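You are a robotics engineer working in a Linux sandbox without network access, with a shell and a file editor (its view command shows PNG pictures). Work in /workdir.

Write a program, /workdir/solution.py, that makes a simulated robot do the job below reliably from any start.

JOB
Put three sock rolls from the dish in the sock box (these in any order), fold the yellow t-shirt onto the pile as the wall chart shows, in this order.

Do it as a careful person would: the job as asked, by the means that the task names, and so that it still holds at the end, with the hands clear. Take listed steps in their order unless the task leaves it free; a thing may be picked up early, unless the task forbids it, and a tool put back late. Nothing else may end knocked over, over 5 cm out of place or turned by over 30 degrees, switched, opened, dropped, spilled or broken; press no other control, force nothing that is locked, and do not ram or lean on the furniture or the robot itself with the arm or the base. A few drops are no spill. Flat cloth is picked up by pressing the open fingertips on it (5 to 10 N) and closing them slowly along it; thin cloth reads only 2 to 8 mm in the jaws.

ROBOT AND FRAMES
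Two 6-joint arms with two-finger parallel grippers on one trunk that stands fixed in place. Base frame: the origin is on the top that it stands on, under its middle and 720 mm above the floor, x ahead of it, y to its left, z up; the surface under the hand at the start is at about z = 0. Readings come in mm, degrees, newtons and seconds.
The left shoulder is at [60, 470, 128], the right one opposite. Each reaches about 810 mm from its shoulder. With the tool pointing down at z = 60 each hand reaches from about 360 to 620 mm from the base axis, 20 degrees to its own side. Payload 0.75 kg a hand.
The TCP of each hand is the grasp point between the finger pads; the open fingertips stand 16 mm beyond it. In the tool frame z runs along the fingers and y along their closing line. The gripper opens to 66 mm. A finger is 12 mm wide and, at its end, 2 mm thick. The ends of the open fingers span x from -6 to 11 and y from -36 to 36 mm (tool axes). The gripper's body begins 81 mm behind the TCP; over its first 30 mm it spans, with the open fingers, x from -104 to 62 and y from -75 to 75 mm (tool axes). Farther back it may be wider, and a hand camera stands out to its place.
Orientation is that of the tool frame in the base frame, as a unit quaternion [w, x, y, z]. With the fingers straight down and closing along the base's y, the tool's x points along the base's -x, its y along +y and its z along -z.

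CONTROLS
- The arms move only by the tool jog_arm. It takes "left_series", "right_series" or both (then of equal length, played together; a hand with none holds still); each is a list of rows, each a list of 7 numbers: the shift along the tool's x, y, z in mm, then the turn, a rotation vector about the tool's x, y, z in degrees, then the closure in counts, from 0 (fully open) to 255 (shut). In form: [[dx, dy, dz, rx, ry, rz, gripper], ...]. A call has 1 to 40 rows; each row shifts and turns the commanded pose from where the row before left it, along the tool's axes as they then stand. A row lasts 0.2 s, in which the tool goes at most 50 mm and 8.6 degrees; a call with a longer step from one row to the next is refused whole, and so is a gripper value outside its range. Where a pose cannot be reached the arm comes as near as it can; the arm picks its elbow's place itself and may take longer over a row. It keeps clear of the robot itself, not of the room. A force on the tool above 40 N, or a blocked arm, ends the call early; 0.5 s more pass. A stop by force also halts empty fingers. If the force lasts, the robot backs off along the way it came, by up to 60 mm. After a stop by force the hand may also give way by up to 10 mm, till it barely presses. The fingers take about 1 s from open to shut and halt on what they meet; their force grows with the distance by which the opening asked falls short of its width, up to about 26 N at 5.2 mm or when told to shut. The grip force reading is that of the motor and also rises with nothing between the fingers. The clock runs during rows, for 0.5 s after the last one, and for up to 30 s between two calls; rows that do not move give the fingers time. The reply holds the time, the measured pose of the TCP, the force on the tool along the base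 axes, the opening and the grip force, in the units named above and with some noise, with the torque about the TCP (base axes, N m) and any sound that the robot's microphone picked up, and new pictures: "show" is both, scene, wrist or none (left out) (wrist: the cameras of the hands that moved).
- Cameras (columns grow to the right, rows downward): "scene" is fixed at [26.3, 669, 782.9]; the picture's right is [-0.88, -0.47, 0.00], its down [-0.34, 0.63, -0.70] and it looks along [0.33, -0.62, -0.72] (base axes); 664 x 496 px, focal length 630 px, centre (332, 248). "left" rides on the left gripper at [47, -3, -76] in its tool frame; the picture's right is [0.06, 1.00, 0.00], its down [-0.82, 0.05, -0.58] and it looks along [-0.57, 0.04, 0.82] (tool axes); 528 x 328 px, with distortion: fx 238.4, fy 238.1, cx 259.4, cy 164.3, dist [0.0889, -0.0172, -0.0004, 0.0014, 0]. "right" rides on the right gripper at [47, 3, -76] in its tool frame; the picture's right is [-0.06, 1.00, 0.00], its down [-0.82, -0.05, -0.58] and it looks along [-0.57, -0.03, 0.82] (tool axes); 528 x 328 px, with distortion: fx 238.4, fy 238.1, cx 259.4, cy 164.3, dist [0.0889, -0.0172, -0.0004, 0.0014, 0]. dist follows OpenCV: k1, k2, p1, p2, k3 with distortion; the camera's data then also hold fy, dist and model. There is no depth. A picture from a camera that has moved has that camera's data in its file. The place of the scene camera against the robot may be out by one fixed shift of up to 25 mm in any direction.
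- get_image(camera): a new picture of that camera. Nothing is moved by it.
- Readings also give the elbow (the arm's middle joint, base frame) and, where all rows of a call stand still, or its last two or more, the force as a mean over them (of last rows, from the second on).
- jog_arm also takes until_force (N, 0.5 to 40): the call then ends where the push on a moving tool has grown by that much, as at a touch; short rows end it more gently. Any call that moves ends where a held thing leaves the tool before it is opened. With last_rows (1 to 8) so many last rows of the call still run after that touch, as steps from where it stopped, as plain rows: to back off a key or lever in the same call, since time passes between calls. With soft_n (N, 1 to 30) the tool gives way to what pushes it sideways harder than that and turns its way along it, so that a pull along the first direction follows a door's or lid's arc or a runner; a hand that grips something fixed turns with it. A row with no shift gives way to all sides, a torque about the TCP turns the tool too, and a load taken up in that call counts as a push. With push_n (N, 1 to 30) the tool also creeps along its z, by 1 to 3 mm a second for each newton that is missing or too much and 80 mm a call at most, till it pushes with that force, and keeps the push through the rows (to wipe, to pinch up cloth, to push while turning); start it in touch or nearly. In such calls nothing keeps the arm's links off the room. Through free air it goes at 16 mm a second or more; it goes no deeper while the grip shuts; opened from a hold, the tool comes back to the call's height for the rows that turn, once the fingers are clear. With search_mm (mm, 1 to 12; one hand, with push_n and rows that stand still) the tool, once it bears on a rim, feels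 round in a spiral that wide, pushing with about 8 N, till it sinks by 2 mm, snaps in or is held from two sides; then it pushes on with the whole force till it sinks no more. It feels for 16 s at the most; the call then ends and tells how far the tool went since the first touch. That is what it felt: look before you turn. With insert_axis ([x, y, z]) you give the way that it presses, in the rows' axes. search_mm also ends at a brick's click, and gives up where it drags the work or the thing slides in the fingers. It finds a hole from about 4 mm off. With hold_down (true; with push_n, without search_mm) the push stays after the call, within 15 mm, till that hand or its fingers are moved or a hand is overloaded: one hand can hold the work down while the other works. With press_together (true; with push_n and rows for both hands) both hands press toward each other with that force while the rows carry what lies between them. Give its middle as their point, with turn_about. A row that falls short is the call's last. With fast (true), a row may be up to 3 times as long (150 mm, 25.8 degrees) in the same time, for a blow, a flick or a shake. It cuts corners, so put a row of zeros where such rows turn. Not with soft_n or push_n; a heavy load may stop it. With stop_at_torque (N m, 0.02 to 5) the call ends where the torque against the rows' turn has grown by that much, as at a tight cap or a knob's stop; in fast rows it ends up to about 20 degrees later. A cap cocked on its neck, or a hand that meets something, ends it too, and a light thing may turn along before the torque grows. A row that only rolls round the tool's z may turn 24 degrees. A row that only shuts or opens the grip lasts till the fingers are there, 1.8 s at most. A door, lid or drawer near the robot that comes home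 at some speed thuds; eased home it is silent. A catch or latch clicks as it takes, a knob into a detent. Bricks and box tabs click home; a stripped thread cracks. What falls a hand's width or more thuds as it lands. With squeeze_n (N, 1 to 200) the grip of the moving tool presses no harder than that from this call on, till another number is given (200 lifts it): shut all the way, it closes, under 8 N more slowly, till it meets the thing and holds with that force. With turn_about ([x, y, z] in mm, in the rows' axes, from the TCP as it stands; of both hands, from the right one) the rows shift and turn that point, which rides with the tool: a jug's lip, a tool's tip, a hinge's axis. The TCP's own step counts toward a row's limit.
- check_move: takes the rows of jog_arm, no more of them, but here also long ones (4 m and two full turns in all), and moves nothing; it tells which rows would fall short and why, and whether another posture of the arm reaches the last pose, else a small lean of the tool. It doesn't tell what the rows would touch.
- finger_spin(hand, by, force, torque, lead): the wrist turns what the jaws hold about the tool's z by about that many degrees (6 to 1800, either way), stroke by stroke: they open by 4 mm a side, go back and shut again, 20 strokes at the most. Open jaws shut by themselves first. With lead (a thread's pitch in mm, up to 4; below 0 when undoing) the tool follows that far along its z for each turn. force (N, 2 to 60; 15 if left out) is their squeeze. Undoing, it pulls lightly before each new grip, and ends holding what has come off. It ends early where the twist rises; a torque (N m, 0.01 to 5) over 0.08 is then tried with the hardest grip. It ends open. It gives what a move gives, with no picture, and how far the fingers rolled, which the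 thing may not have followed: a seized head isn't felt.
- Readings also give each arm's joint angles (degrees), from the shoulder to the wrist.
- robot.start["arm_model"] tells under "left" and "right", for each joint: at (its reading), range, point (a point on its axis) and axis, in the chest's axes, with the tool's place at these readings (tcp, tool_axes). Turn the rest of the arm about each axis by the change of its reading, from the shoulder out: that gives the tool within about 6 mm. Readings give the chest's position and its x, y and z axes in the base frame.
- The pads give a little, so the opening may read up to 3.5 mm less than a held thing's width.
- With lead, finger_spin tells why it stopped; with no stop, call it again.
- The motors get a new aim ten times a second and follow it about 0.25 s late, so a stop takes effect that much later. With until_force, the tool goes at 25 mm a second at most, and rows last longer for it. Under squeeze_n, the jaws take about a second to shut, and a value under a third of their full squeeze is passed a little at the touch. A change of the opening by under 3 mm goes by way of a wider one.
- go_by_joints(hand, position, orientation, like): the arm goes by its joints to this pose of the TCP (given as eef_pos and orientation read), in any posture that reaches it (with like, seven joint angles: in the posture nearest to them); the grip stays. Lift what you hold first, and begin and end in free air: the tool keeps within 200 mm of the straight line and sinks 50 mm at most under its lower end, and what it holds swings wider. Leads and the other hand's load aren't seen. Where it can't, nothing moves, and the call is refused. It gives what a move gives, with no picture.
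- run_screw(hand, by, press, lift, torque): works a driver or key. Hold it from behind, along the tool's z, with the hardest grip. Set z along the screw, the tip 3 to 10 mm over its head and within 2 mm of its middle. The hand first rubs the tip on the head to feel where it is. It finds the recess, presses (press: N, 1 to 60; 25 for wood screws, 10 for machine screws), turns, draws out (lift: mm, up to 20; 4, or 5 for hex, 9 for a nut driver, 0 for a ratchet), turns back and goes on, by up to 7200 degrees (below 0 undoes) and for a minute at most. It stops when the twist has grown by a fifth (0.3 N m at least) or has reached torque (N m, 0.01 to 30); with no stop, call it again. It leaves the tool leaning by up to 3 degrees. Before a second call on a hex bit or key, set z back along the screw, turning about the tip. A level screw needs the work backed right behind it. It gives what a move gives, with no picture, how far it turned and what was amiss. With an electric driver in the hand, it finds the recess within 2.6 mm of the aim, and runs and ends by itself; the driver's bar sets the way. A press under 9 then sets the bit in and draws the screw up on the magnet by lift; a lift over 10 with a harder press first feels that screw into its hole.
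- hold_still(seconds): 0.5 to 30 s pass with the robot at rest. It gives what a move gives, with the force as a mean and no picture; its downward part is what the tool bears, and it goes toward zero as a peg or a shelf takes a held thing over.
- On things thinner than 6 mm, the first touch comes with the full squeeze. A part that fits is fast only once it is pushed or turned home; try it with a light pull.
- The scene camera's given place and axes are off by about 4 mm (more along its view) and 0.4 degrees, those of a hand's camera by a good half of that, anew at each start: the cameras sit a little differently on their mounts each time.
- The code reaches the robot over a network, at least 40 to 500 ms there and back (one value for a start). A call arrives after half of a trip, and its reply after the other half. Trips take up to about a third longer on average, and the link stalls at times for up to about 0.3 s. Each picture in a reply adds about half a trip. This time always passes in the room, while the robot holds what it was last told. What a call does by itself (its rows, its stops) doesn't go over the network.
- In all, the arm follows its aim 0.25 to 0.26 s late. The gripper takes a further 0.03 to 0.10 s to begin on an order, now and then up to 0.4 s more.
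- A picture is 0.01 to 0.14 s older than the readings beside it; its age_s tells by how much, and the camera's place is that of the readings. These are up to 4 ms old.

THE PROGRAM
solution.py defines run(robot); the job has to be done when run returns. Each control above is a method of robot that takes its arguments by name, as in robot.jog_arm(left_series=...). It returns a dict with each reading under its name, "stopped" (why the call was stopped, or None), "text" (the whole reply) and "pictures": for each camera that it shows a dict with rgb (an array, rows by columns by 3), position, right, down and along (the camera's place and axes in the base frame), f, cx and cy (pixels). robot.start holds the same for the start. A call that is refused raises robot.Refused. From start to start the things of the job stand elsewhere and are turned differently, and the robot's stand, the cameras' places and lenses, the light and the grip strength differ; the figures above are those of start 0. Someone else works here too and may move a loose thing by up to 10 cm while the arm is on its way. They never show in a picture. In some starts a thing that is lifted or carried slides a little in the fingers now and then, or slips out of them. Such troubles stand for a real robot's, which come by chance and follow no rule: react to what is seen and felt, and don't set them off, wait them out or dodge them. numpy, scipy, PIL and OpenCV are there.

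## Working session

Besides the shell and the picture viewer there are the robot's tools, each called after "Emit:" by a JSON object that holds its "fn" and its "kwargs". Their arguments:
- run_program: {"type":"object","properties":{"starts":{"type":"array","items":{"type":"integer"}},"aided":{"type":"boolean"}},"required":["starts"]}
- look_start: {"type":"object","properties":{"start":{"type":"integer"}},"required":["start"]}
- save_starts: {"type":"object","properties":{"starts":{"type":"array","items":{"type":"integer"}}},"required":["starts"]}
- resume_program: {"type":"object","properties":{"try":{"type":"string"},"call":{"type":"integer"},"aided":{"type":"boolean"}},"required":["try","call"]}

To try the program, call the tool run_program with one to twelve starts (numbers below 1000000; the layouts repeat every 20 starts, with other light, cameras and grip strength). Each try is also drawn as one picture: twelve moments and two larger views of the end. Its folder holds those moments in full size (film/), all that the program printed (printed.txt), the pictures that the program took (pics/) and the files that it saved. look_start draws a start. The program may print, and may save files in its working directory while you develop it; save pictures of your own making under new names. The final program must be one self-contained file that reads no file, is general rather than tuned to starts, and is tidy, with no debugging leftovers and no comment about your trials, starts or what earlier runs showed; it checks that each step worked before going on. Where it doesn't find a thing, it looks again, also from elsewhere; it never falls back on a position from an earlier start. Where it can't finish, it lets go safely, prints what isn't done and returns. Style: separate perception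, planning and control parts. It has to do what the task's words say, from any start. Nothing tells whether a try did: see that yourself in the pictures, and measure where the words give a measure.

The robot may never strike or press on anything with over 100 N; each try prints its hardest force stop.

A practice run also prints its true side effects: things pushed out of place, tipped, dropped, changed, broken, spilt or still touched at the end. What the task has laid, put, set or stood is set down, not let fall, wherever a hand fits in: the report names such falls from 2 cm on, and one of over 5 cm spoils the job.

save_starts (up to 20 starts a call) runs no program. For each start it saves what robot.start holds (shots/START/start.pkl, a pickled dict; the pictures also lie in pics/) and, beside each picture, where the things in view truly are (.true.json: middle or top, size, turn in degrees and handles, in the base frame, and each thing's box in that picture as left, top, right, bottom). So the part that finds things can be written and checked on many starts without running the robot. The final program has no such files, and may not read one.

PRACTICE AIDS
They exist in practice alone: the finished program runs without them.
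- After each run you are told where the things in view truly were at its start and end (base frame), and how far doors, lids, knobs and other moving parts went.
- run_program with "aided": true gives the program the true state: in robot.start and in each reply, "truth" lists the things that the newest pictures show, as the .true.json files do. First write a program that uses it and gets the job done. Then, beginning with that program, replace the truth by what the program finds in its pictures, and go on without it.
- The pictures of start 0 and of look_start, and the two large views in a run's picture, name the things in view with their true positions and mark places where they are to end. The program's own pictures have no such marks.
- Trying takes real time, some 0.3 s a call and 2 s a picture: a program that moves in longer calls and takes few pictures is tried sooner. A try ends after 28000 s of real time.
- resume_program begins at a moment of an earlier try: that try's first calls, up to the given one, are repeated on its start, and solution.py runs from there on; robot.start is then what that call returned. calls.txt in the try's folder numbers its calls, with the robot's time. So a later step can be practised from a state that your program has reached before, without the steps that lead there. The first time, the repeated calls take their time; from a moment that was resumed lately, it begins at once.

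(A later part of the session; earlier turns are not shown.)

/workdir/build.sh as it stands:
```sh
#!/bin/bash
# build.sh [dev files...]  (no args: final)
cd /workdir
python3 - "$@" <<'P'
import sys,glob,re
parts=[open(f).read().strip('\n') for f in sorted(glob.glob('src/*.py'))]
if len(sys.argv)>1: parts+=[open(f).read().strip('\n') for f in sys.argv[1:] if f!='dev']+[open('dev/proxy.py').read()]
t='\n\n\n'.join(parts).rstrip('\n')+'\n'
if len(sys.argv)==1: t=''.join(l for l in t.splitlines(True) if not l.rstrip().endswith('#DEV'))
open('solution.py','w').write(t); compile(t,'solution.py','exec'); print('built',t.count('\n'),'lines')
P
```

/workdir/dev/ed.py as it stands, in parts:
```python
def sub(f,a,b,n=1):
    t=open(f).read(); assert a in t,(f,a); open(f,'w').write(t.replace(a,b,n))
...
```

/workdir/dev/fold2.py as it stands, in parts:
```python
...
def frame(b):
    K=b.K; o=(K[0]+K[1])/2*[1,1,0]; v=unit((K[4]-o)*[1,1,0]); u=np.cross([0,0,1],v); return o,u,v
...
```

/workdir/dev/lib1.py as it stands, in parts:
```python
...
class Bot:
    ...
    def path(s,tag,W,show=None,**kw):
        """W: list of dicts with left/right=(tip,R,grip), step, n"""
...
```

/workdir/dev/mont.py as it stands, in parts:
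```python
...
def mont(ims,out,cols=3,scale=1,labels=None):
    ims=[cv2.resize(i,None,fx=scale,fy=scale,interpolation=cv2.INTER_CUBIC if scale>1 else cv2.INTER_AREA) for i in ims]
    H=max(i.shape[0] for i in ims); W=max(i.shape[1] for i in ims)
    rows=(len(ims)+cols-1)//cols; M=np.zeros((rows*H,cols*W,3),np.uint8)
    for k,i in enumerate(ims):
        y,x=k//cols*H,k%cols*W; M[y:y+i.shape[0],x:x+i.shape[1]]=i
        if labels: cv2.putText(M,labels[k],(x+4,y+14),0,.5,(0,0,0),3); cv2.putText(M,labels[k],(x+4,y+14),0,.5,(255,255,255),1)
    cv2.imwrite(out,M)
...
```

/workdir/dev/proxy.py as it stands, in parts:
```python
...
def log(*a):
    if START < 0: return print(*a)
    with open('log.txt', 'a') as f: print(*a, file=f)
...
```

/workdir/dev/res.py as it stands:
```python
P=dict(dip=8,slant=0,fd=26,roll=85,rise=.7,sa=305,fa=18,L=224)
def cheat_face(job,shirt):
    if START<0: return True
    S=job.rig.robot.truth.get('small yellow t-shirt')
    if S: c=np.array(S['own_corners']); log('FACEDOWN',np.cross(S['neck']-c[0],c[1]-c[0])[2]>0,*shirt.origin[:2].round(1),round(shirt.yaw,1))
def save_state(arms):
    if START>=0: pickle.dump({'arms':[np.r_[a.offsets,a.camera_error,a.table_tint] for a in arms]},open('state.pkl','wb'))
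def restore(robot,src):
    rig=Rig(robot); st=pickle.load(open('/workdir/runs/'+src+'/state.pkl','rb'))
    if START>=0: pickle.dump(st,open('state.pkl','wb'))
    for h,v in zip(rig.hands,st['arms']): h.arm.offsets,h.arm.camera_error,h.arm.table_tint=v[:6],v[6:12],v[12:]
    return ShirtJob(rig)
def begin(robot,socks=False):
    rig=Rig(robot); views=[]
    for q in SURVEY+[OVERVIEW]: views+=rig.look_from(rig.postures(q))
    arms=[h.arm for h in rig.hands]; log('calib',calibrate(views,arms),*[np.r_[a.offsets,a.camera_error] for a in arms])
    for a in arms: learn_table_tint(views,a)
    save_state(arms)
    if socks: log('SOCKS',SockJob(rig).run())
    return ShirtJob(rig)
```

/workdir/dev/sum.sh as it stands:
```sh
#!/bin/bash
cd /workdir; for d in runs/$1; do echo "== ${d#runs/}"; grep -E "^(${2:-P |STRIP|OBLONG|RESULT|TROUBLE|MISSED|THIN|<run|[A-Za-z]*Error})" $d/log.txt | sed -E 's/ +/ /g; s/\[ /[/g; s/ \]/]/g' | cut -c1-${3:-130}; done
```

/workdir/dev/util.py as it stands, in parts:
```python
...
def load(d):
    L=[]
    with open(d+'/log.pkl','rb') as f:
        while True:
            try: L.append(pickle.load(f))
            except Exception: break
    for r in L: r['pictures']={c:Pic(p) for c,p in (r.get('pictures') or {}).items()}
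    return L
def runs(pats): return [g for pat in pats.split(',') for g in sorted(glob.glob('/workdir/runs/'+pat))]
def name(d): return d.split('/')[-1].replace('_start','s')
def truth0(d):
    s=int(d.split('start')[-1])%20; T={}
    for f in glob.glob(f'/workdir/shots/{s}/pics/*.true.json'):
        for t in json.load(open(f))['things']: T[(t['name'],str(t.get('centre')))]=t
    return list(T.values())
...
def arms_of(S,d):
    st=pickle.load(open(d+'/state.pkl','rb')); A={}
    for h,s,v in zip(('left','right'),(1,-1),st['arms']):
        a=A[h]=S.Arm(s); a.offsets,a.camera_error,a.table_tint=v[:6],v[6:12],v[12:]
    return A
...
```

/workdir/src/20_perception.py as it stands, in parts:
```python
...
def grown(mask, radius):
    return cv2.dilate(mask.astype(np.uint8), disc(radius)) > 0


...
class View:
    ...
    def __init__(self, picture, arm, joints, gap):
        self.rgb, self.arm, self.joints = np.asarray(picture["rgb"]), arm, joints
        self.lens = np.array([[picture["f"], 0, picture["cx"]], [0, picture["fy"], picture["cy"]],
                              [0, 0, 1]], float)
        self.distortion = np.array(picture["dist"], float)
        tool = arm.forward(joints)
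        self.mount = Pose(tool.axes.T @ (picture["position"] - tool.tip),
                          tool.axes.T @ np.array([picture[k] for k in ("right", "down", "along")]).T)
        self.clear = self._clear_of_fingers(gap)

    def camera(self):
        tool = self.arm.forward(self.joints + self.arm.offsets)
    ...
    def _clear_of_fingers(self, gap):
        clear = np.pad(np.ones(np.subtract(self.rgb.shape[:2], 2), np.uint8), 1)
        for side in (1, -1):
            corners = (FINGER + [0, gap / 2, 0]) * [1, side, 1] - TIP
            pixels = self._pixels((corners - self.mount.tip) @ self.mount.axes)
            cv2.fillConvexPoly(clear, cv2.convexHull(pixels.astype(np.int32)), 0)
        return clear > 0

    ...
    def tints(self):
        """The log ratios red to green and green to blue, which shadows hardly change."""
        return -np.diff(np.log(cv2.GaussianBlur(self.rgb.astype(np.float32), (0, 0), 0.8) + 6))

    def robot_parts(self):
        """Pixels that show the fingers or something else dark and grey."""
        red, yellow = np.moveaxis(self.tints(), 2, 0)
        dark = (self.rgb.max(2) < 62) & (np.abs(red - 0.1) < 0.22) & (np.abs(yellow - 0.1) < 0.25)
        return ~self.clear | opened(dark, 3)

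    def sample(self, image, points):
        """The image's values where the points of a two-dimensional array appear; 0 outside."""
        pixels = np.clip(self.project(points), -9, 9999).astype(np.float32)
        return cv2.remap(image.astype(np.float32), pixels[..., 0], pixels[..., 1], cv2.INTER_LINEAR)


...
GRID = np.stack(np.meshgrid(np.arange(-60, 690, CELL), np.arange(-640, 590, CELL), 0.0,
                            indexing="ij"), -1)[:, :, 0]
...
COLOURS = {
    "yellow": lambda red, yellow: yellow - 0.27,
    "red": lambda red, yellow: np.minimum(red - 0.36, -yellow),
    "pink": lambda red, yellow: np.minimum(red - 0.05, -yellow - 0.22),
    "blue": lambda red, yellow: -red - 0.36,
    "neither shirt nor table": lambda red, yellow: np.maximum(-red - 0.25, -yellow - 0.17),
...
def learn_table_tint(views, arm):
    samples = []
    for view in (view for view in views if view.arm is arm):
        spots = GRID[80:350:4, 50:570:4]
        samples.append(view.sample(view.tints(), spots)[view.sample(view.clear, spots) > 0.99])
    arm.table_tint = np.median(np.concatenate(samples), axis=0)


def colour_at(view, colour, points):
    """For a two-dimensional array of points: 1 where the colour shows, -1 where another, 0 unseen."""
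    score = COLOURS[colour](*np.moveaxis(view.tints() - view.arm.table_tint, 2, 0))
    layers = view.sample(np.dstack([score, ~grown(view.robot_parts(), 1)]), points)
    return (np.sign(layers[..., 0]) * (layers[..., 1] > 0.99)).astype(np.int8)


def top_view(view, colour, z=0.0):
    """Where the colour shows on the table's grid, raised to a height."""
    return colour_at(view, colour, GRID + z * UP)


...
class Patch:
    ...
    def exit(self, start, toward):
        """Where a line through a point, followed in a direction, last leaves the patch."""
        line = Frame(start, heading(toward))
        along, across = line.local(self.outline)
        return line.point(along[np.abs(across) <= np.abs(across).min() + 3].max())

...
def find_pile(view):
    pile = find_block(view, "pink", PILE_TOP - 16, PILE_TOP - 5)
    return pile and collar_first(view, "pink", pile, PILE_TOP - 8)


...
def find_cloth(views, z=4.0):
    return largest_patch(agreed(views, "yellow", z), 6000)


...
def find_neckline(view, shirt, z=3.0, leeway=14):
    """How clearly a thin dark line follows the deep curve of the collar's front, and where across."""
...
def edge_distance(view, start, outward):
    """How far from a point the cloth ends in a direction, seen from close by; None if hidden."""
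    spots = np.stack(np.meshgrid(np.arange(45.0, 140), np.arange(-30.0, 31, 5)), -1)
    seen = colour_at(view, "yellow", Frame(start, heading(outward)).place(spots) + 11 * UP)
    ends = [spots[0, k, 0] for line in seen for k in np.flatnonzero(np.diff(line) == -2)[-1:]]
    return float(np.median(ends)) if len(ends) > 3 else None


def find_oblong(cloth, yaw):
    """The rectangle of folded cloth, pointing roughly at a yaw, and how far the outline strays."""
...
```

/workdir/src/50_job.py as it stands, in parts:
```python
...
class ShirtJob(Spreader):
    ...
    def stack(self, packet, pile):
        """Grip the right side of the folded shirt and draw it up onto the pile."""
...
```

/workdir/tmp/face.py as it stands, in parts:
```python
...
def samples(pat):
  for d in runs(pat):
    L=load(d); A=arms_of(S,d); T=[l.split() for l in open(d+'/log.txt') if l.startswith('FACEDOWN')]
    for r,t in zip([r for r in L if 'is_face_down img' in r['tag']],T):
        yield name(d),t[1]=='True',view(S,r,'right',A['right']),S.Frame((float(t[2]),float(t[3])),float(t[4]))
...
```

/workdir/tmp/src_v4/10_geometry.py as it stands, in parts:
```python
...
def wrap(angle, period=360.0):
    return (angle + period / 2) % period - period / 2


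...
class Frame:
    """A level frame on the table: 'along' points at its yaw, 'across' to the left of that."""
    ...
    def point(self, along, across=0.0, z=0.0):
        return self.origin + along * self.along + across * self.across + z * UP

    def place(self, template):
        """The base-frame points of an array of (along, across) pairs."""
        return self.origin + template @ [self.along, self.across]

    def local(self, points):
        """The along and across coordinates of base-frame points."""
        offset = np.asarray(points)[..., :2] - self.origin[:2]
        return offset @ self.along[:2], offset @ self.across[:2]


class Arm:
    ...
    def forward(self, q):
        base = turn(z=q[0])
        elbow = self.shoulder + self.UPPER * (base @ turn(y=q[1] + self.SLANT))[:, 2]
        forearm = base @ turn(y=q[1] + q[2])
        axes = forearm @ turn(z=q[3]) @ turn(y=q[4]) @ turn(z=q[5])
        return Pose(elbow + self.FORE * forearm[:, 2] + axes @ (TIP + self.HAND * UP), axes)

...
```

View /workdir/tmp/m.png

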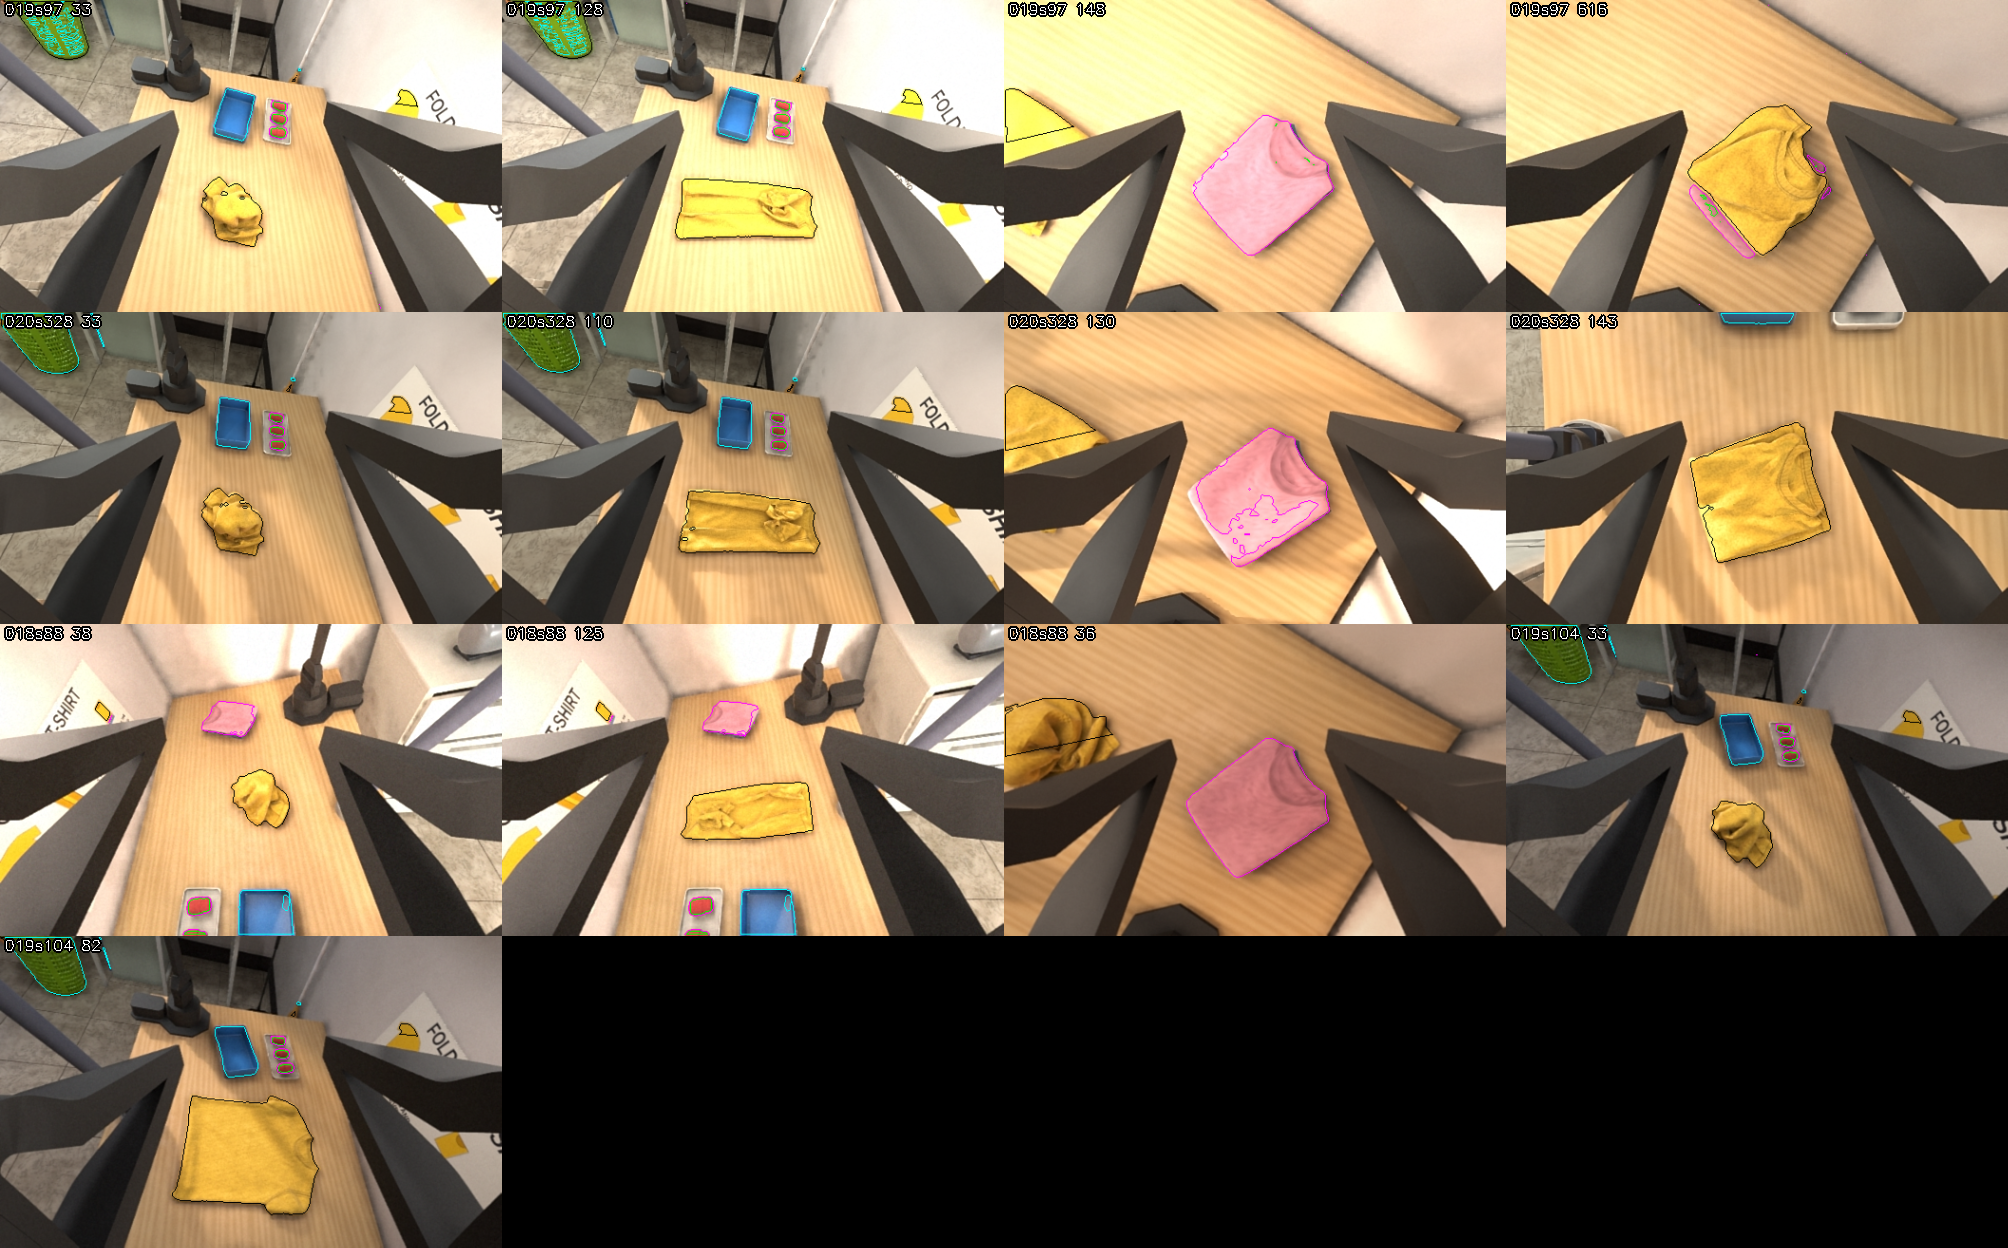

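```bash
cd /workdir && cat dev/ed.py && cat > tmp/e.py <<'E'
exec(open('dev/ed.py').read())
sub(P,'''def colour_at(view, colour, points):
    """For a two-dimensional array of points: 1 where the colour shows, -1 where another, 0 unseen."""
    score = COLOURS[colour](*np.moveaxis(view.tints() - view.arm.table_tint, 2, 0))
    layers = view.sample(np.dstack([score, ~grown(view.robot_parts(), 1)]), points)
''','''def colour_score(view, colour):
    red, yellow = np.moveaxis(view.tints() - view.arm.table_tint, 2, 0)
    return COLOURS[colour](red + 0.35 * (view.glare & (yellow < -0.2)), yellow)


def colour_at(view, colour, points):
    """For a two-dimensional array of points: 1 where the colour shows, -1 where another, 0 unseen."""
    layers = view.sample(np.dstack([colour_score(view, colour), ~grown(view.robot_parts(), 1)]), points)
''')
sub(P,'''        self.clear = self._clear_of_fingers(gap)
''','''        self.clear = self._clear_of_fingers(gap)
        self.glare = self.rgb[..., 0] >= 250  # redder than the picture can show
''')
sub(P,'''    samples = []
    for view in (view for view in views if view.arm is arm):
        spots = GRID[80:350:4, 50:570:4]
        samples.append(view.sample(view.tints(), spots)[view.sample(view.clear, spots) > 0.99])
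    arm.table_tint = np.median(np.concatenate(samples), axis=0)
''','''    red, yellow, clear, glare = np.array([
        view.sample(np.dstack([view.tints(), view.clear, view.glare]), GRID[80:350:4, 50:570:4])
        for view in views if view.arm is arm]).T
    usual = np.median(yellow[clear > 0.99])
    bare = (clear > 0.99) & (np.abs(yellow - usual) < 0.08)
    arm.table_tint = np.array([np.median(red[bare & (glare <= glare[bare].min())]), usual])
''')
E
python3 tmp/e.py && ./build.sh dev/res.py dev/x8.py && cat > dev/pilechk.py <<'E'
import sys; sys.path.insert(0,'/workdir/dev')
from util import *; import solution as S
S.log=lambda *a:None
for d in runs('020*,019*,018*'):
    L=load(d); A=arms_of(S,d); old=A['right'].table_tint.copy()
    S.learn_table_tint([view(S,r,'right',A['right']) for r in L[1:31] if 'right' in r['pictures']],A['right'])
    pk=[t for t in truth0(d) if 'pink' in t['name']][0]; out=[]
    for r in [r for r in L if 'find_pile img' in r['tag']][:2]:
        v=view(S,r,'right',A['right']); b=S.find_pile(v)
        if b is None: out.append(None); continue
        al,ac=b.frame.local(S.GRID); ends=(np.abs(np.abs(al)-b.length/2+10)<10)&(np.abs(ac)<b.width/2); bare=ends&(S.top_view(v,'pink',34)<0)
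        out.append(np.array([*S.Frame(pk['centre'],pk['yaw']+90).local(b.frame.origin),S.wrap(b.frame.yaw-pk['yaw']-90),b.length,b.width,bare[al>0].sum(),bare[al<0].sum()]).round().astype(int))
    print(name(d),old*100,A['right'].table_tint*100,*out)
E
python3 dev/pilechk.py; cat > dev/prof.py <<'E'
import sys; sys.path.insert(0,'/workdir/dev')
from util import *; import solution as S
S.log=lambda *a:None
for d in runs(sys.argv[1]):
    L=load(d); A=arms_of(S,d); txt=open(d+'/log.txt').read()
    R=[r for r in L if 'fold_sides.look img' in r['tag']][:2]
    if not R: continue
    c=S.find_cloth([view(S,r,h,A[h]) for r,h in zip(R,('left','right'))]); b,_=S.find_oblong(c,0); F=b.frame
    W=np.array([[F.local(c.exit(F.point(a-b.length/2),s*F.across))[1] for a in(20,60,110,160,215,270,320,360,395)] for s in(1,-1)])
    print(name(d),re.findall('^P 0 (.*)',txt,re.M)[0],(W[0]-W[1]).round().astype(int),W.mean(0).round().astype(int),[(e.split()[0][0]+e.split()[1],round(float(e.split()[2])),int(e.split()[3])) for e in re.findall('^EDGE (.*)',txt,re.M)[:8]])
E
python3 dev/prof.py '020*'
```

```text
def sub(f,a,b,n=1):
    t=open(f).read(); assert a in t,(f,a); open(f,'w').write(t.replace(a,b,n))
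def cut(f,a,b,new):
    t=open(f).read(); i=t.index(a); j=t.index(b,i) if b else len(t); open(f,'w').write(t[:i]+new+t[j:])
def add(f,new): open(f,'a').write(new)
H,G,P,L,C,J=['/workdir/src/'+n for n in('00_head.py','10_geometry.py','20_perception.py','30_planning.py','40_control.py','50_job.py')]
X='/workdir/dev/x3.py'
built 1661 lines
020s242 [16.8 34.2] [16.9 34.2] [  5  -3   2 216 181 296  75] None
020s265 [24.5 39.4] [24.6 39.4] [  4   5   1 216 182 247 115] [  4   5   1 216 182 237 112]
020s280 [27.9 40.6] [28.  40.6] [ -5   2   0 218 182 285 123] [ -5   2   0 216 181 247 112]
020s307 [26.1 44.1] [26.2 44.1] [ -6  -1   0 215 179 250 114] [ -6  -2   0 212 178 188 102]
020s328 [22.6 38.2] [23.1 38.2] [ -1  12   1 213 181 162 138] [  1  11   2 214 179 216 110]
020s341 [25.7 39.7] [25.7 39.7] [ -1  -1  -1 216 181 256 124] [  0   0   0 215 180 263 109]
020s370 [27.3 44.1] [27.8 44.1] [  0   4  -1 216 182 254 122] [  0   4  -1 215 181 201 104]
020s383 [29.3 37.6] [29.4 37.6] [  -2    2 -179  214  181  121   95] [  0   2   0 215 180 226 111]
020s404 [27.9 39.5] [28.  39.5] [ -1  -1   0 216 181 254 119] [ -1  -1   0 215 180 254 111]
020s434 [27.1 44.4] [27.2 44.4] [ -1  -4   1 217 181 266 128] [ -1  -4   1 217 180 257 117]
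020s455 [24.4 34.8] [24.5 34.8] [ -2  -3   2 217 181 328  87] [ -3  -2   1 215 180 242  94]
020s477 [28.9 42.6] [29.1 42.6] [ -8  -5 179 213 181 126  88] [ -6  -6   0 216 180 241 114]
019s100 [23.3 38.6] [23.4 38.6]
019s101 [28.1 38.9] [28.1 38.9]
019s102 [27.9 41.4] [28.5 41.4]
019s103 [31.8 41.2] [31.8 41.2]
019s104 [25.2 36.4] [25.3 36.4]
019s105 [30.6 43.2] [30.7 43.2]
019s106 [35.4 45.2] [35.5 45.2]
019s107 [32.1 45. ] [32.3 45. ]
019s96 [29.9 41.4] [30.  41.4]
019s97 [ 9.7 37.4] [23.1 37.4] [ -9  -3 180 213 181 113  81] [ -7  -3   0 213 180 156 106]
019s98 [23.2 37.5] [23.2 37.5] [  -8    0 -178  215  181  119   98] [ -6   1   2 215 181 202 115]
019s99 [26.  40.2] [26.1 40.2]
018s84 [29.3 42.2] [29.4 42.2] [ -2   2   0 217 182 273 113] [ -2   2   0 216 180 255 107]
018s85 [30.6 39.6] [30.7 39.6] [  4   3   1 216 182 276 109] [  4   3   1 216 182 240 112]
018s86 [26.8 39.9] [26.8 39.9] [  -1    3 -178  215  181  128  103] [  2   4   1 216 180 201 104]
018s87 [27.3 42.5] [27.3 42.5] [ -7   0   0 215 179 257 115] [ -7  -1   0 214 178 271 111]
018s88 [27.2 40. ] [27.4 40. ] [ -1   9   1 216 180 243 128] [  0   8   1 214 179 241 104]
018s89 [27.2 38.9] [27.3 38.9] [ -8  -1   1 214 178 228 115] [ -8   0   1 213 178 181 107]
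018s90 [25.4 36.4] [25.4 36.4] [ -3   3  -1 216 183 250 119] [ -4   3  -1 216 182 239 113]
018s91 [24.2 39.4] [24.3 39.4] [ -1  -2   2 217 182 302 108] [ -2   0   0 216 180 246 107]
018s92 [23.7 35.2] [23.8 35.2] [ -2   1   1 215 180 254 122] [ -2   0   2 214 179 258 113]
018s93 [24.3 39. ] [24.5 39. ] [ -5   2 180 211 178 153  65] [ -1   1   0 213 177 222 130]
018s94 [23.6 33.4] [23.6 33.4] [ -1  -4   1 217 180 253 119] [  0  -4   1 216 179 258 105]
018s95 [24.8 43.2] [24.9 43.2] [ -2  -2   2 216 180 319  85] [ -4  -2   1 215 180 255  96]
020s242 roll=95 sa=315 low=1 v=25 [170 174 174 176 176 172 174 174 172] [-4 -1  0  2  2  1  0 -3 -5] [('r36', 98, -8), ('r36', 89, -27), ('r20', 82, 57), ('l36', 94, 31), ('l36', 88, 19), ('l20', 75, 35), ('l20', 74, 45)]
020s265 roll=120 sa=315 low=1 v=25 [174 178 178 176 176 172 168 170 162] [-1  0  0  0  0  0 -1  1 -2] [('r36', 92, 27), ('r36', 90, 20), ('r20', 70, 56), ('r20', 82, 76), ('l36', 79, 26), ('l36', 80, 41), ('l20', 86, 57), ('l20', 80, 50)]
020s280 roll=95 sa=340 low=1 v=25 [182 192 192 188 182 178 174 168 160] [ 0 -1  0 -1  0 -1 -4 -7 -9] [('r36', 96, 4), ('r36', 87, -11), ('r20', 82, 70), ('l36', 99, 37), ('l36', 89, 16), ('l20', 85, 58), ('l20', 82, 52)]
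020s307 roll=120 sa=340 low=1 v=25 [182 184 186 182 176 170 168 168 162] [ 2  3  4  1  0 -2 -1 -3 -5] [('r36', 96, 45), ('r36', 82, 31), ('r20', 94, 48), ('r20', 84, 28), ('l36', 86, 33), ('l20', 72, 41), ('l20', 79, 54)]
020s328 roll=95 sa=315 low=0 v=25 [186 190 186 186 180 168 170 168 166] [-3  0  1  0 -2 -8 -8 -6 -9] [('r36', 95, 28), ('r36', 90, 14), ('r20', 100, 51), ('r20', 84, 27), ('l36', 91, 28), ('l36', 88, 19), ('l20', 82, 76)]
020s341 roll=120 sa=315 low=0 v=25 [171 175 180 178 176 174 173 171 171] [ 0  0  0  0  0  0  1 -1  0] [('r36', 86, 24), ('r20', 89, 56), ('r20', 78, 43), ('l36', 84, 31), ('l36', 84, 36), ('l20', 81, 38)]
020s370 roll=95 sa=340 low=0 v=25 [189 191 191 189 183 175 175 170 157] [-2  1 -1  1  2  2  5  4  7] [('r36', 90, 32), ('r36', 88, 25), ('r20', 95, 53), ('r20', 77, 31), ('l36', 107, 41), ('l36', 83, 15), ('l20', 67, 33), ('l20', 77, 50)]
020s383 roll=120 sa=340 low=0 v=25 [193 197 195 193 187 179 175 167 159] [  0   0   0  -2   0  -3  -8 -10 -10] [('r36', 105, 26), ('r36', 92, 3), ('r20', 82, 68), ('l36', 86, 34), ('l20', 73, 31), ('l20', 78, 44)]
020s404 roll=95 sa=315 low=0 v=25 [190 198 196 188 186 178 172 168 166] [-9 -3 -1 -1  2  4  7  9 10] [('r36', 101, 13), ('r36', 94, -10), ('r20', 94, 63), ('r20', 87, 43), ('l36', 87, 33), ('l20', 71, 33), ('l20', 76, 48)]
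020s434 roll=120 sa=315 low=1 v=25 [189 193 193 187 181 171 167 163 157] [  3   4   4   1  -2  -5  -7  -8 -12] [('r36', 97, 29), ('r36', 91, 12), ('r20', 107, 71), ('r20', 85, 45), ('l36', 88, 27), ('l20', 81, 39)]
020s455 roll=95 sa=340 low=0 v=25 [176 180 182 184 182 174 172 168 166] [ 0  1  0  0  1  0 -1 -2 -4] [('r36', 84, 23), ('r36', 85, 28), ('r20', 96, 52), ('r20', 80, 30), ('l36', 83, 45), ('l36', 86, 50), ('l20', 78, 48), ('l20', 80, 55)]
020s477 roll=120 sa=340 low=1 v=25 [173 177 183 185 183 175 173 167 163] [-1  0  2  4  3 -1  0 -3 -4] [('r36', 90, 26), ('r36', 88, 21), ('r20', 95, 50), ('r20', 76, 28), ('l36', 87, 34), ('l20', 60, 26), ('l20', 67, 44)]
```

```bash
cd /workdir && cat > tmp/t.py <<'E'
import sys; sys.path.insert(0,'/workdir/dev')
from util import *; import solution as S; from mont import mont
S.log=lambda *a:None
ims=[];lab=[]
for d in runs('020*'):
    L=load(d); A=arms_of(S,d); txt=open(d+'/log.txt').read().split('STRIP')[0]
    x,y,yaw=map(float,re.findall('^FACEDOWN (.*)',txt,re.M)[-1].split()[1:]); F=S.Frame((x,y),yaw); out=[]
    for r in [r for r in L if r['tag']=='fold_sides.fold_in img'][:8]:
        h=list(r['pictures'])[0]; v=view(S,r,h,A[h]); o=F.across*(1 if h=='left' else -1); a=F.local(v.arm.forward(v.joints+v.arm.offsets).tip)[0]
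        out.append((h[0],round(a),S.edge_distance(v,F.point(a+10),o),S.edge_distance(v,F.point(a+10),-o),S.edge_distance(v,F.point(a+40),-o)))
        if h=='left' and name(d)[-3:] in('370','383','477','341'): ims.append(v.rgb[...,::-1].copy()); lab.append(name(d))
    print(name(d),[o for o in out if o[0]=='l'])
mont(ims,'/workdir/tmp/m.png',4,0.8,lab)
for d in runs('020*,019*,018*'):
    L=load(d); A=arms_of(S,d); pk=[t for t in truth0(d) if 'pink' in t['name']][0]; out=[]
    for r in [r for r in L if 'find_pile img' in r['tag']][:2]:
        v=view(S,r,'right',A['right']); b=S.find_pile(v)
        if b is None: continue
        yaw=S.wrap(b.frame.yaw,180)
        for t in(0,180):
            F=S.Frame(b.frame.origin,yaw+t); out.append(S.find_neckline(v,S.Frame(F.point(b.length/2-428),F.yaw),40,24)[0])
        for t in(0,180):
            F=S.Frame(b.frame.origin,yaw+t); sp=np.stack(np.meshgrid(np.arange(25.,88),np.arange(-45.,46),indexing='ij'),-1); sh=np.log(v.sample(v.rgb[...,1],F.place(sp)+40*S.UP)+6); out.append(np.abs(cv2.GaussianBlur(sh,(0,0),2)-cv2.GaussianBlur(sh,(0,0),6)).mean()*1000)
    if out: print(name(d),np.array(out))
E
python3 tmp/t.py
```

```text
020s242 [('l', 315, 94.0, 91.0, 91.0), ('l', 315, 88.0, 92.0, 92.0), ('l', 16, 75.0, None, None), ('l', 17, 74.0, None, None)]
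020s265 [('l', 317, 80.0, 95.0, 95.0), ('l', 316, 80.0, 97.0, 98.0), ('l', 16, 86.0, None, None), ('l', 17, 80.0, None, None)]
020s280 [('l', 344, 99.0, 88.5, 86.5), ('l', 343, 89.0, 89.0, 87.0), ('l', 19, 85.0, None, None), ('l', 19, 81.0, None, None)]
020s307 [('l', 341, 86.5, 77.5, 76.0), ('l', 18, 71.5, None, None), ('l', 17, 79.0, None, None)]
020s328 [('l', 315, 92.0, 91.0, 89.0), ('l', 315, 88.0, 92.0, 90.5), ('l', 16, None, None, None)]
020s341 [('l', 317, 84.0, 89.0, 88.0), ('l', 318, 84.5, 88.0, 88.0), ('l', 18, 81.0, None, None)]
020s370 [('l', 339, 106.0, 98.5, 98.0), ('l', 340, 83.0, 96.0, 96.5), ('l', 16, 67.0, None, None), ('l', 17, 77.0, None, None)]
020s383 [('l', 340, 86.0, 94.0, 94.0), ('l', 16, 73.0, None, None), ('l', 14, 77.5, None, None)]
020s404 [('l', 316, 87.0, 94.0, 94.0), ('l', 17, 71.0, None, None), ('l', 16, 75.5, None, None)]
020s434 [('l', 316, 88.0, 90.0, 90.0), ('l', 18, 82.0, None, None)]
020s455 [('l', 339, 83.0, 85.5, 85.0), ('l', 341, 89.0, 84.0, 84.0), ('l', 15, 78.0, None, None), ('l', 14, 80.0, None, None)]
020s477 [('l', 339, 87.0, 92.0, 91.0), ('l', 17, 61.0, 46.0, None), ('l', 17, 67.0, 48.0, None)]
020s242 [ 3.6  0.7 22.4  8.3]
020s265 [ 3.   0.8 27.3 10.3  3.   0.5 27.3  9.8]
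020s280 [ 3.7  0.9 21.9  8.6  2.8  0.5 23.6  9. ]
020s307 [ 3.1  0.8 26.5  9.1  3.1  0.5 26.2  9. ]
020s328 [ 4.2  0.7 28.3  9.   3.6  0.7 31.5  8.9]
020s341 [ 3.7  0.9 23.5  8.3  3.2  0.9 24.5  8.8]
020s370 [ 3.6  0.8 24.6  9.7  3.1  0.7 24.8  9.4]
020s383 [ 3.4  0.6 25.7  9.4  3.3  0.8 27.   9.2]
020s404 [ 3.1  1.  26.6  9.5  3.1  0.6 27.3  9.3]
020s434 [ 3.4  0.8 24.9  8.9  3.2  0.6 25.9  9.1]
020s455 [ 3.1  0.5 24.   8.7  3.   0.6 25.   9.2]
020s477 [ 3.2  0.7 34.7 10.5  3.8  0.6 37.6  9.9]
019s97 [ 3.7  0.9 24.6  7.8  3.9  0.8 24.   8.1]
019s98 [ 2.7  0.6 23.6 10.3  2.5  0.5 24.2  9.8]
018s84 [ 3.2  0.6 24.   9.7  3.2  0.8 25.4  9.7]
018s85 [ 3.   0.4 27.3 10.1  3.   0.8 27.5 10.1]
018s86 [ 3.9  0.6 22.4  8.1  3.1  0.8 23.5  8. ]
018s87 [ 3.2  0.6 26.8 10.7  3.   0.6 28.7 10.7]
018s88 [ 4.1  0.4 24.8  8.4  3.5  0.9 26.1  8.9]
018s89 [ 3.6  0.4 26.7 10.7  2.9  0.4 27.9 10.6]
018s90 [ 3.   0.5 22.   9.5  3.1  0.5 24.  10.3]
018s91 [ 3.6  0.9 22.   7.8  3.6  0.9 23.8  8.1]
018s92 [ 3.1  0.6 26.4  9.   3.   0.7 26.4  9.3]
018s93 [ 3.4  0.7 25.7  9.2  3.   0.7 26.6  9.5]
018s94 [ 3.2  0.6 27.9  9.7  3.2  1.  28.  10. ]
018s95 [ 3.1  1.2 25.   9.9  2.9  0.5 25.7  9.9]
```

View /workdir/tmp/m.png

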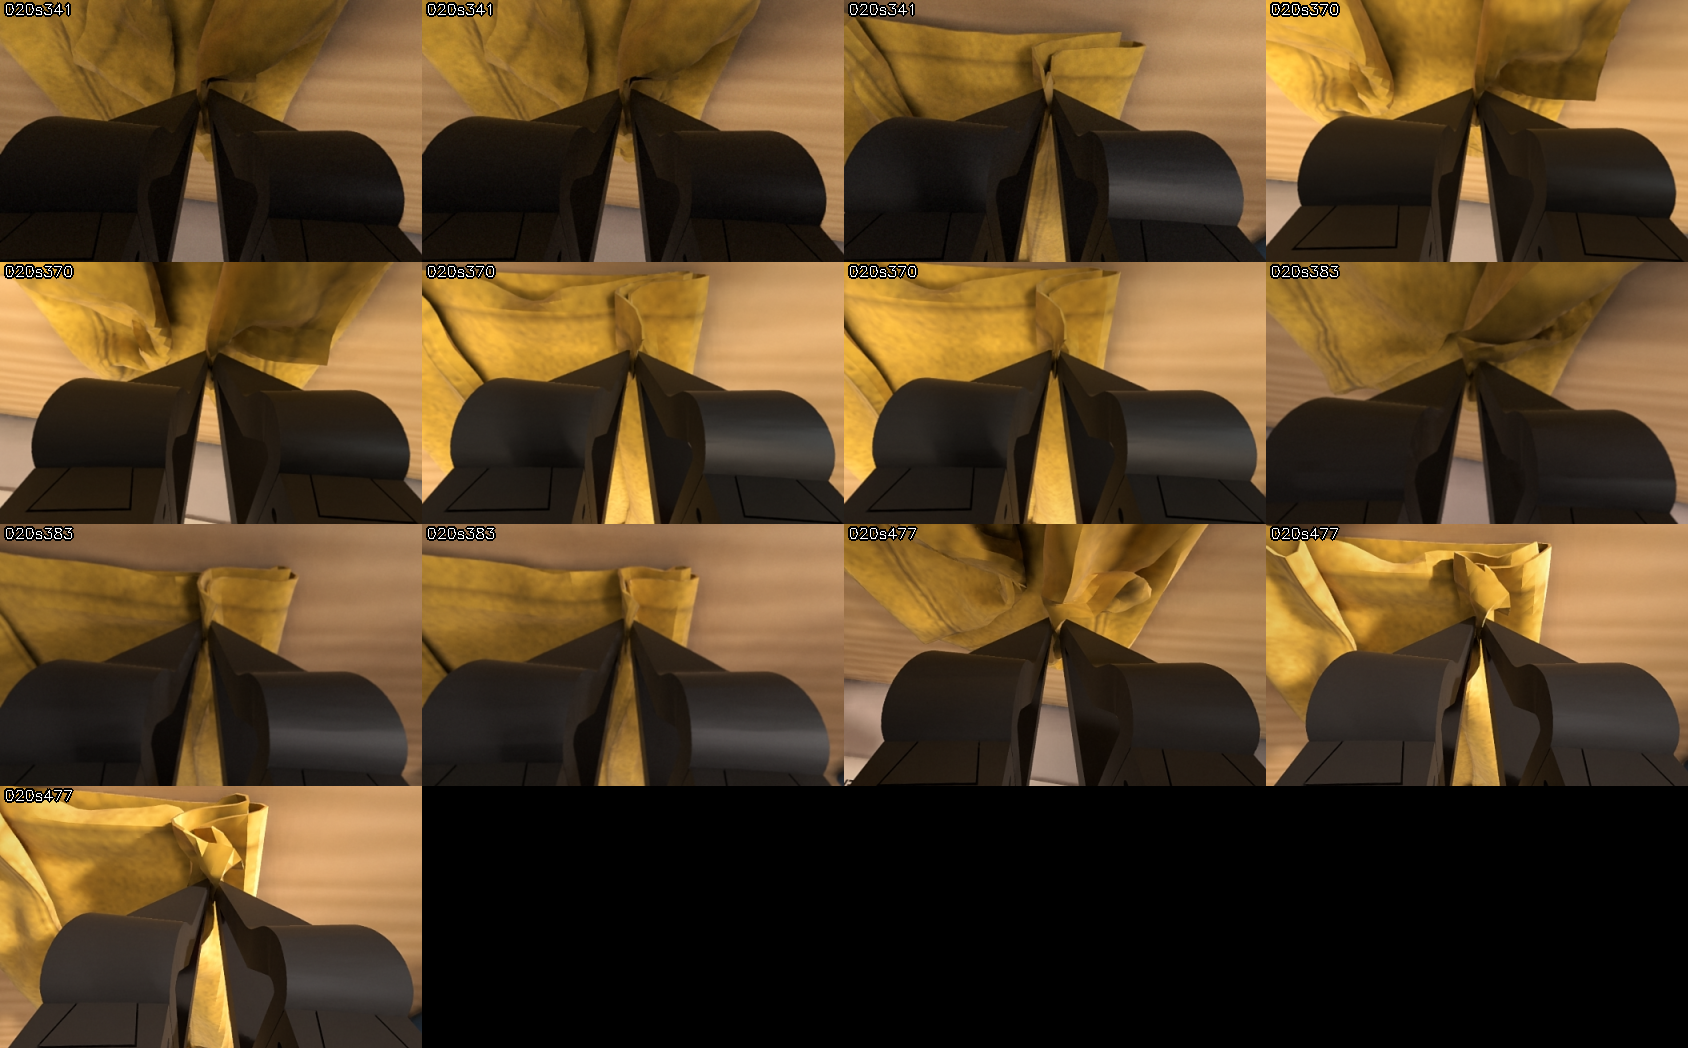

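```bash
cd /workdir && python3 dev/show.py '020_start242,020_start370,020_start341,020_start455,020_start265,020_start307,020_start404,020_start477,020_start434' 12 0.42 'top:snap look'; for s in 242 370 341 455 265 307 404 477 434; do echo "$s: $(grep -E '^hem|^body|^LIE|TROUBLE|^NECK|^RESULT' runs/020_start$s/log.txt | sed -E 's/np.float64//g;s/np.int64//g;s/array//g;s/\(\[[^]]*\]\)//g;s/\[[^]]*\]//g;s/[(),]//g' | tr -s ' ' | tr '\n' ';')"; done
```

```text
91
242: hem None 26672.0;hem 3.1 -3 84824.0;hem 2.2 0 138228.0;body 1.0 3.9 0.0;NECK np.float320.19413237 2;TROUBLE the folded shirt could not be gripped;
370: hem None 26192.0;hem 1.8 -6 101156.0;hem 1.6 1 136112.0;body 1.9 1.8 0.0;NECK np.float320.24028967 0;TROUBLE the folded shirt could not be gripped;
341: hem None 26904.0;hem 2.6 2 99840.0;hem 1.5 -1 133388.0;body -1.5 2.2 0.0;NECK np.float323.2122507 -2;hem None 92060.0;LIE 96;hem None 90616.0;LIE 102;hem None 70492.0;LIE 6;hem None 78684.0;LIE 12;hem None 97200.0;LIE 12;hem None 113084.0;LIE 0;hem 1.9 1 115556.0;hem 2.3 2 134888.0;body 2.3 2.6 0.0;NECK np.float320.27845782 -8;RESULT ;
455: hem None 26560.0;hem 4.3 -1 92988.0;hem 1.7 2 132896.0;body 1.7 3.4 0.0;NECK np.float320.25745922 -12;RESULT ;hem None 32360.0;hem None 69252.0;LIE 18;hem None 62448.0;LIE 12;hem 3.9 5 108940.0;body 4.1 28.6 0.13;LIE 5;
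265: hem None 26204.0;hem 3.2 4 91400.0;hem 1.2 1 134144.0;body 1.3 2.2 0.0;NECK np.float320.12603277 12;RESULT ;hem None 44756.0;hem None 48444.0;hem None 57712.0;LIE -96;hem None 41540.0;hem None 67724.0;LIE 96;
307: hem None 26832.0;hem 3.5 7 87088.0;hem 1.3 -1 135712.0;body -0.8 1.7 0.0;NECK np.float320.1173657 -12;RESULT ;hem None 30924.0;hem 5.9 15 85056.0;hem None 124792.0;LIE -78;hem 1.8 -5 91548.0;hem 1.3 1 139060.0;body 1.1 1.6 0.0;NECK np.float323.473642 -2;
404: hem None 27432.0;hem 2.3 -2 101044.0;hem 1.8 -1 131048.0;body -1.4 2.5 0.0;NECK np.float323.7147613 12;hem 3.6 -4 101940.0;hem 2.0 -1 134464.0;body -1.5 3.0 0.0;NECK np.float320.17517412 -2;RESULT ;hem None 31512.0;hem None 45872.0;
477: hem None 24468.0;hem 3.3 0 93660.0;hem 2.4 0 135640.0;body 0.8 2.8 0.0;NECK np.float320.17412724 -6;RESULT ;hem None 28244.0;hem None 59048.0;LIE -78;hem None 54156.0;hem None 43912.0;
434: hem None 26924.0;hem 3.4 3 93472.0;hem 1.6 0 135680.0;body 0.4 2.4 0.0;NECK np.float320.19932167 -4;TROUBLE the folded shirt could not be gripped;
```

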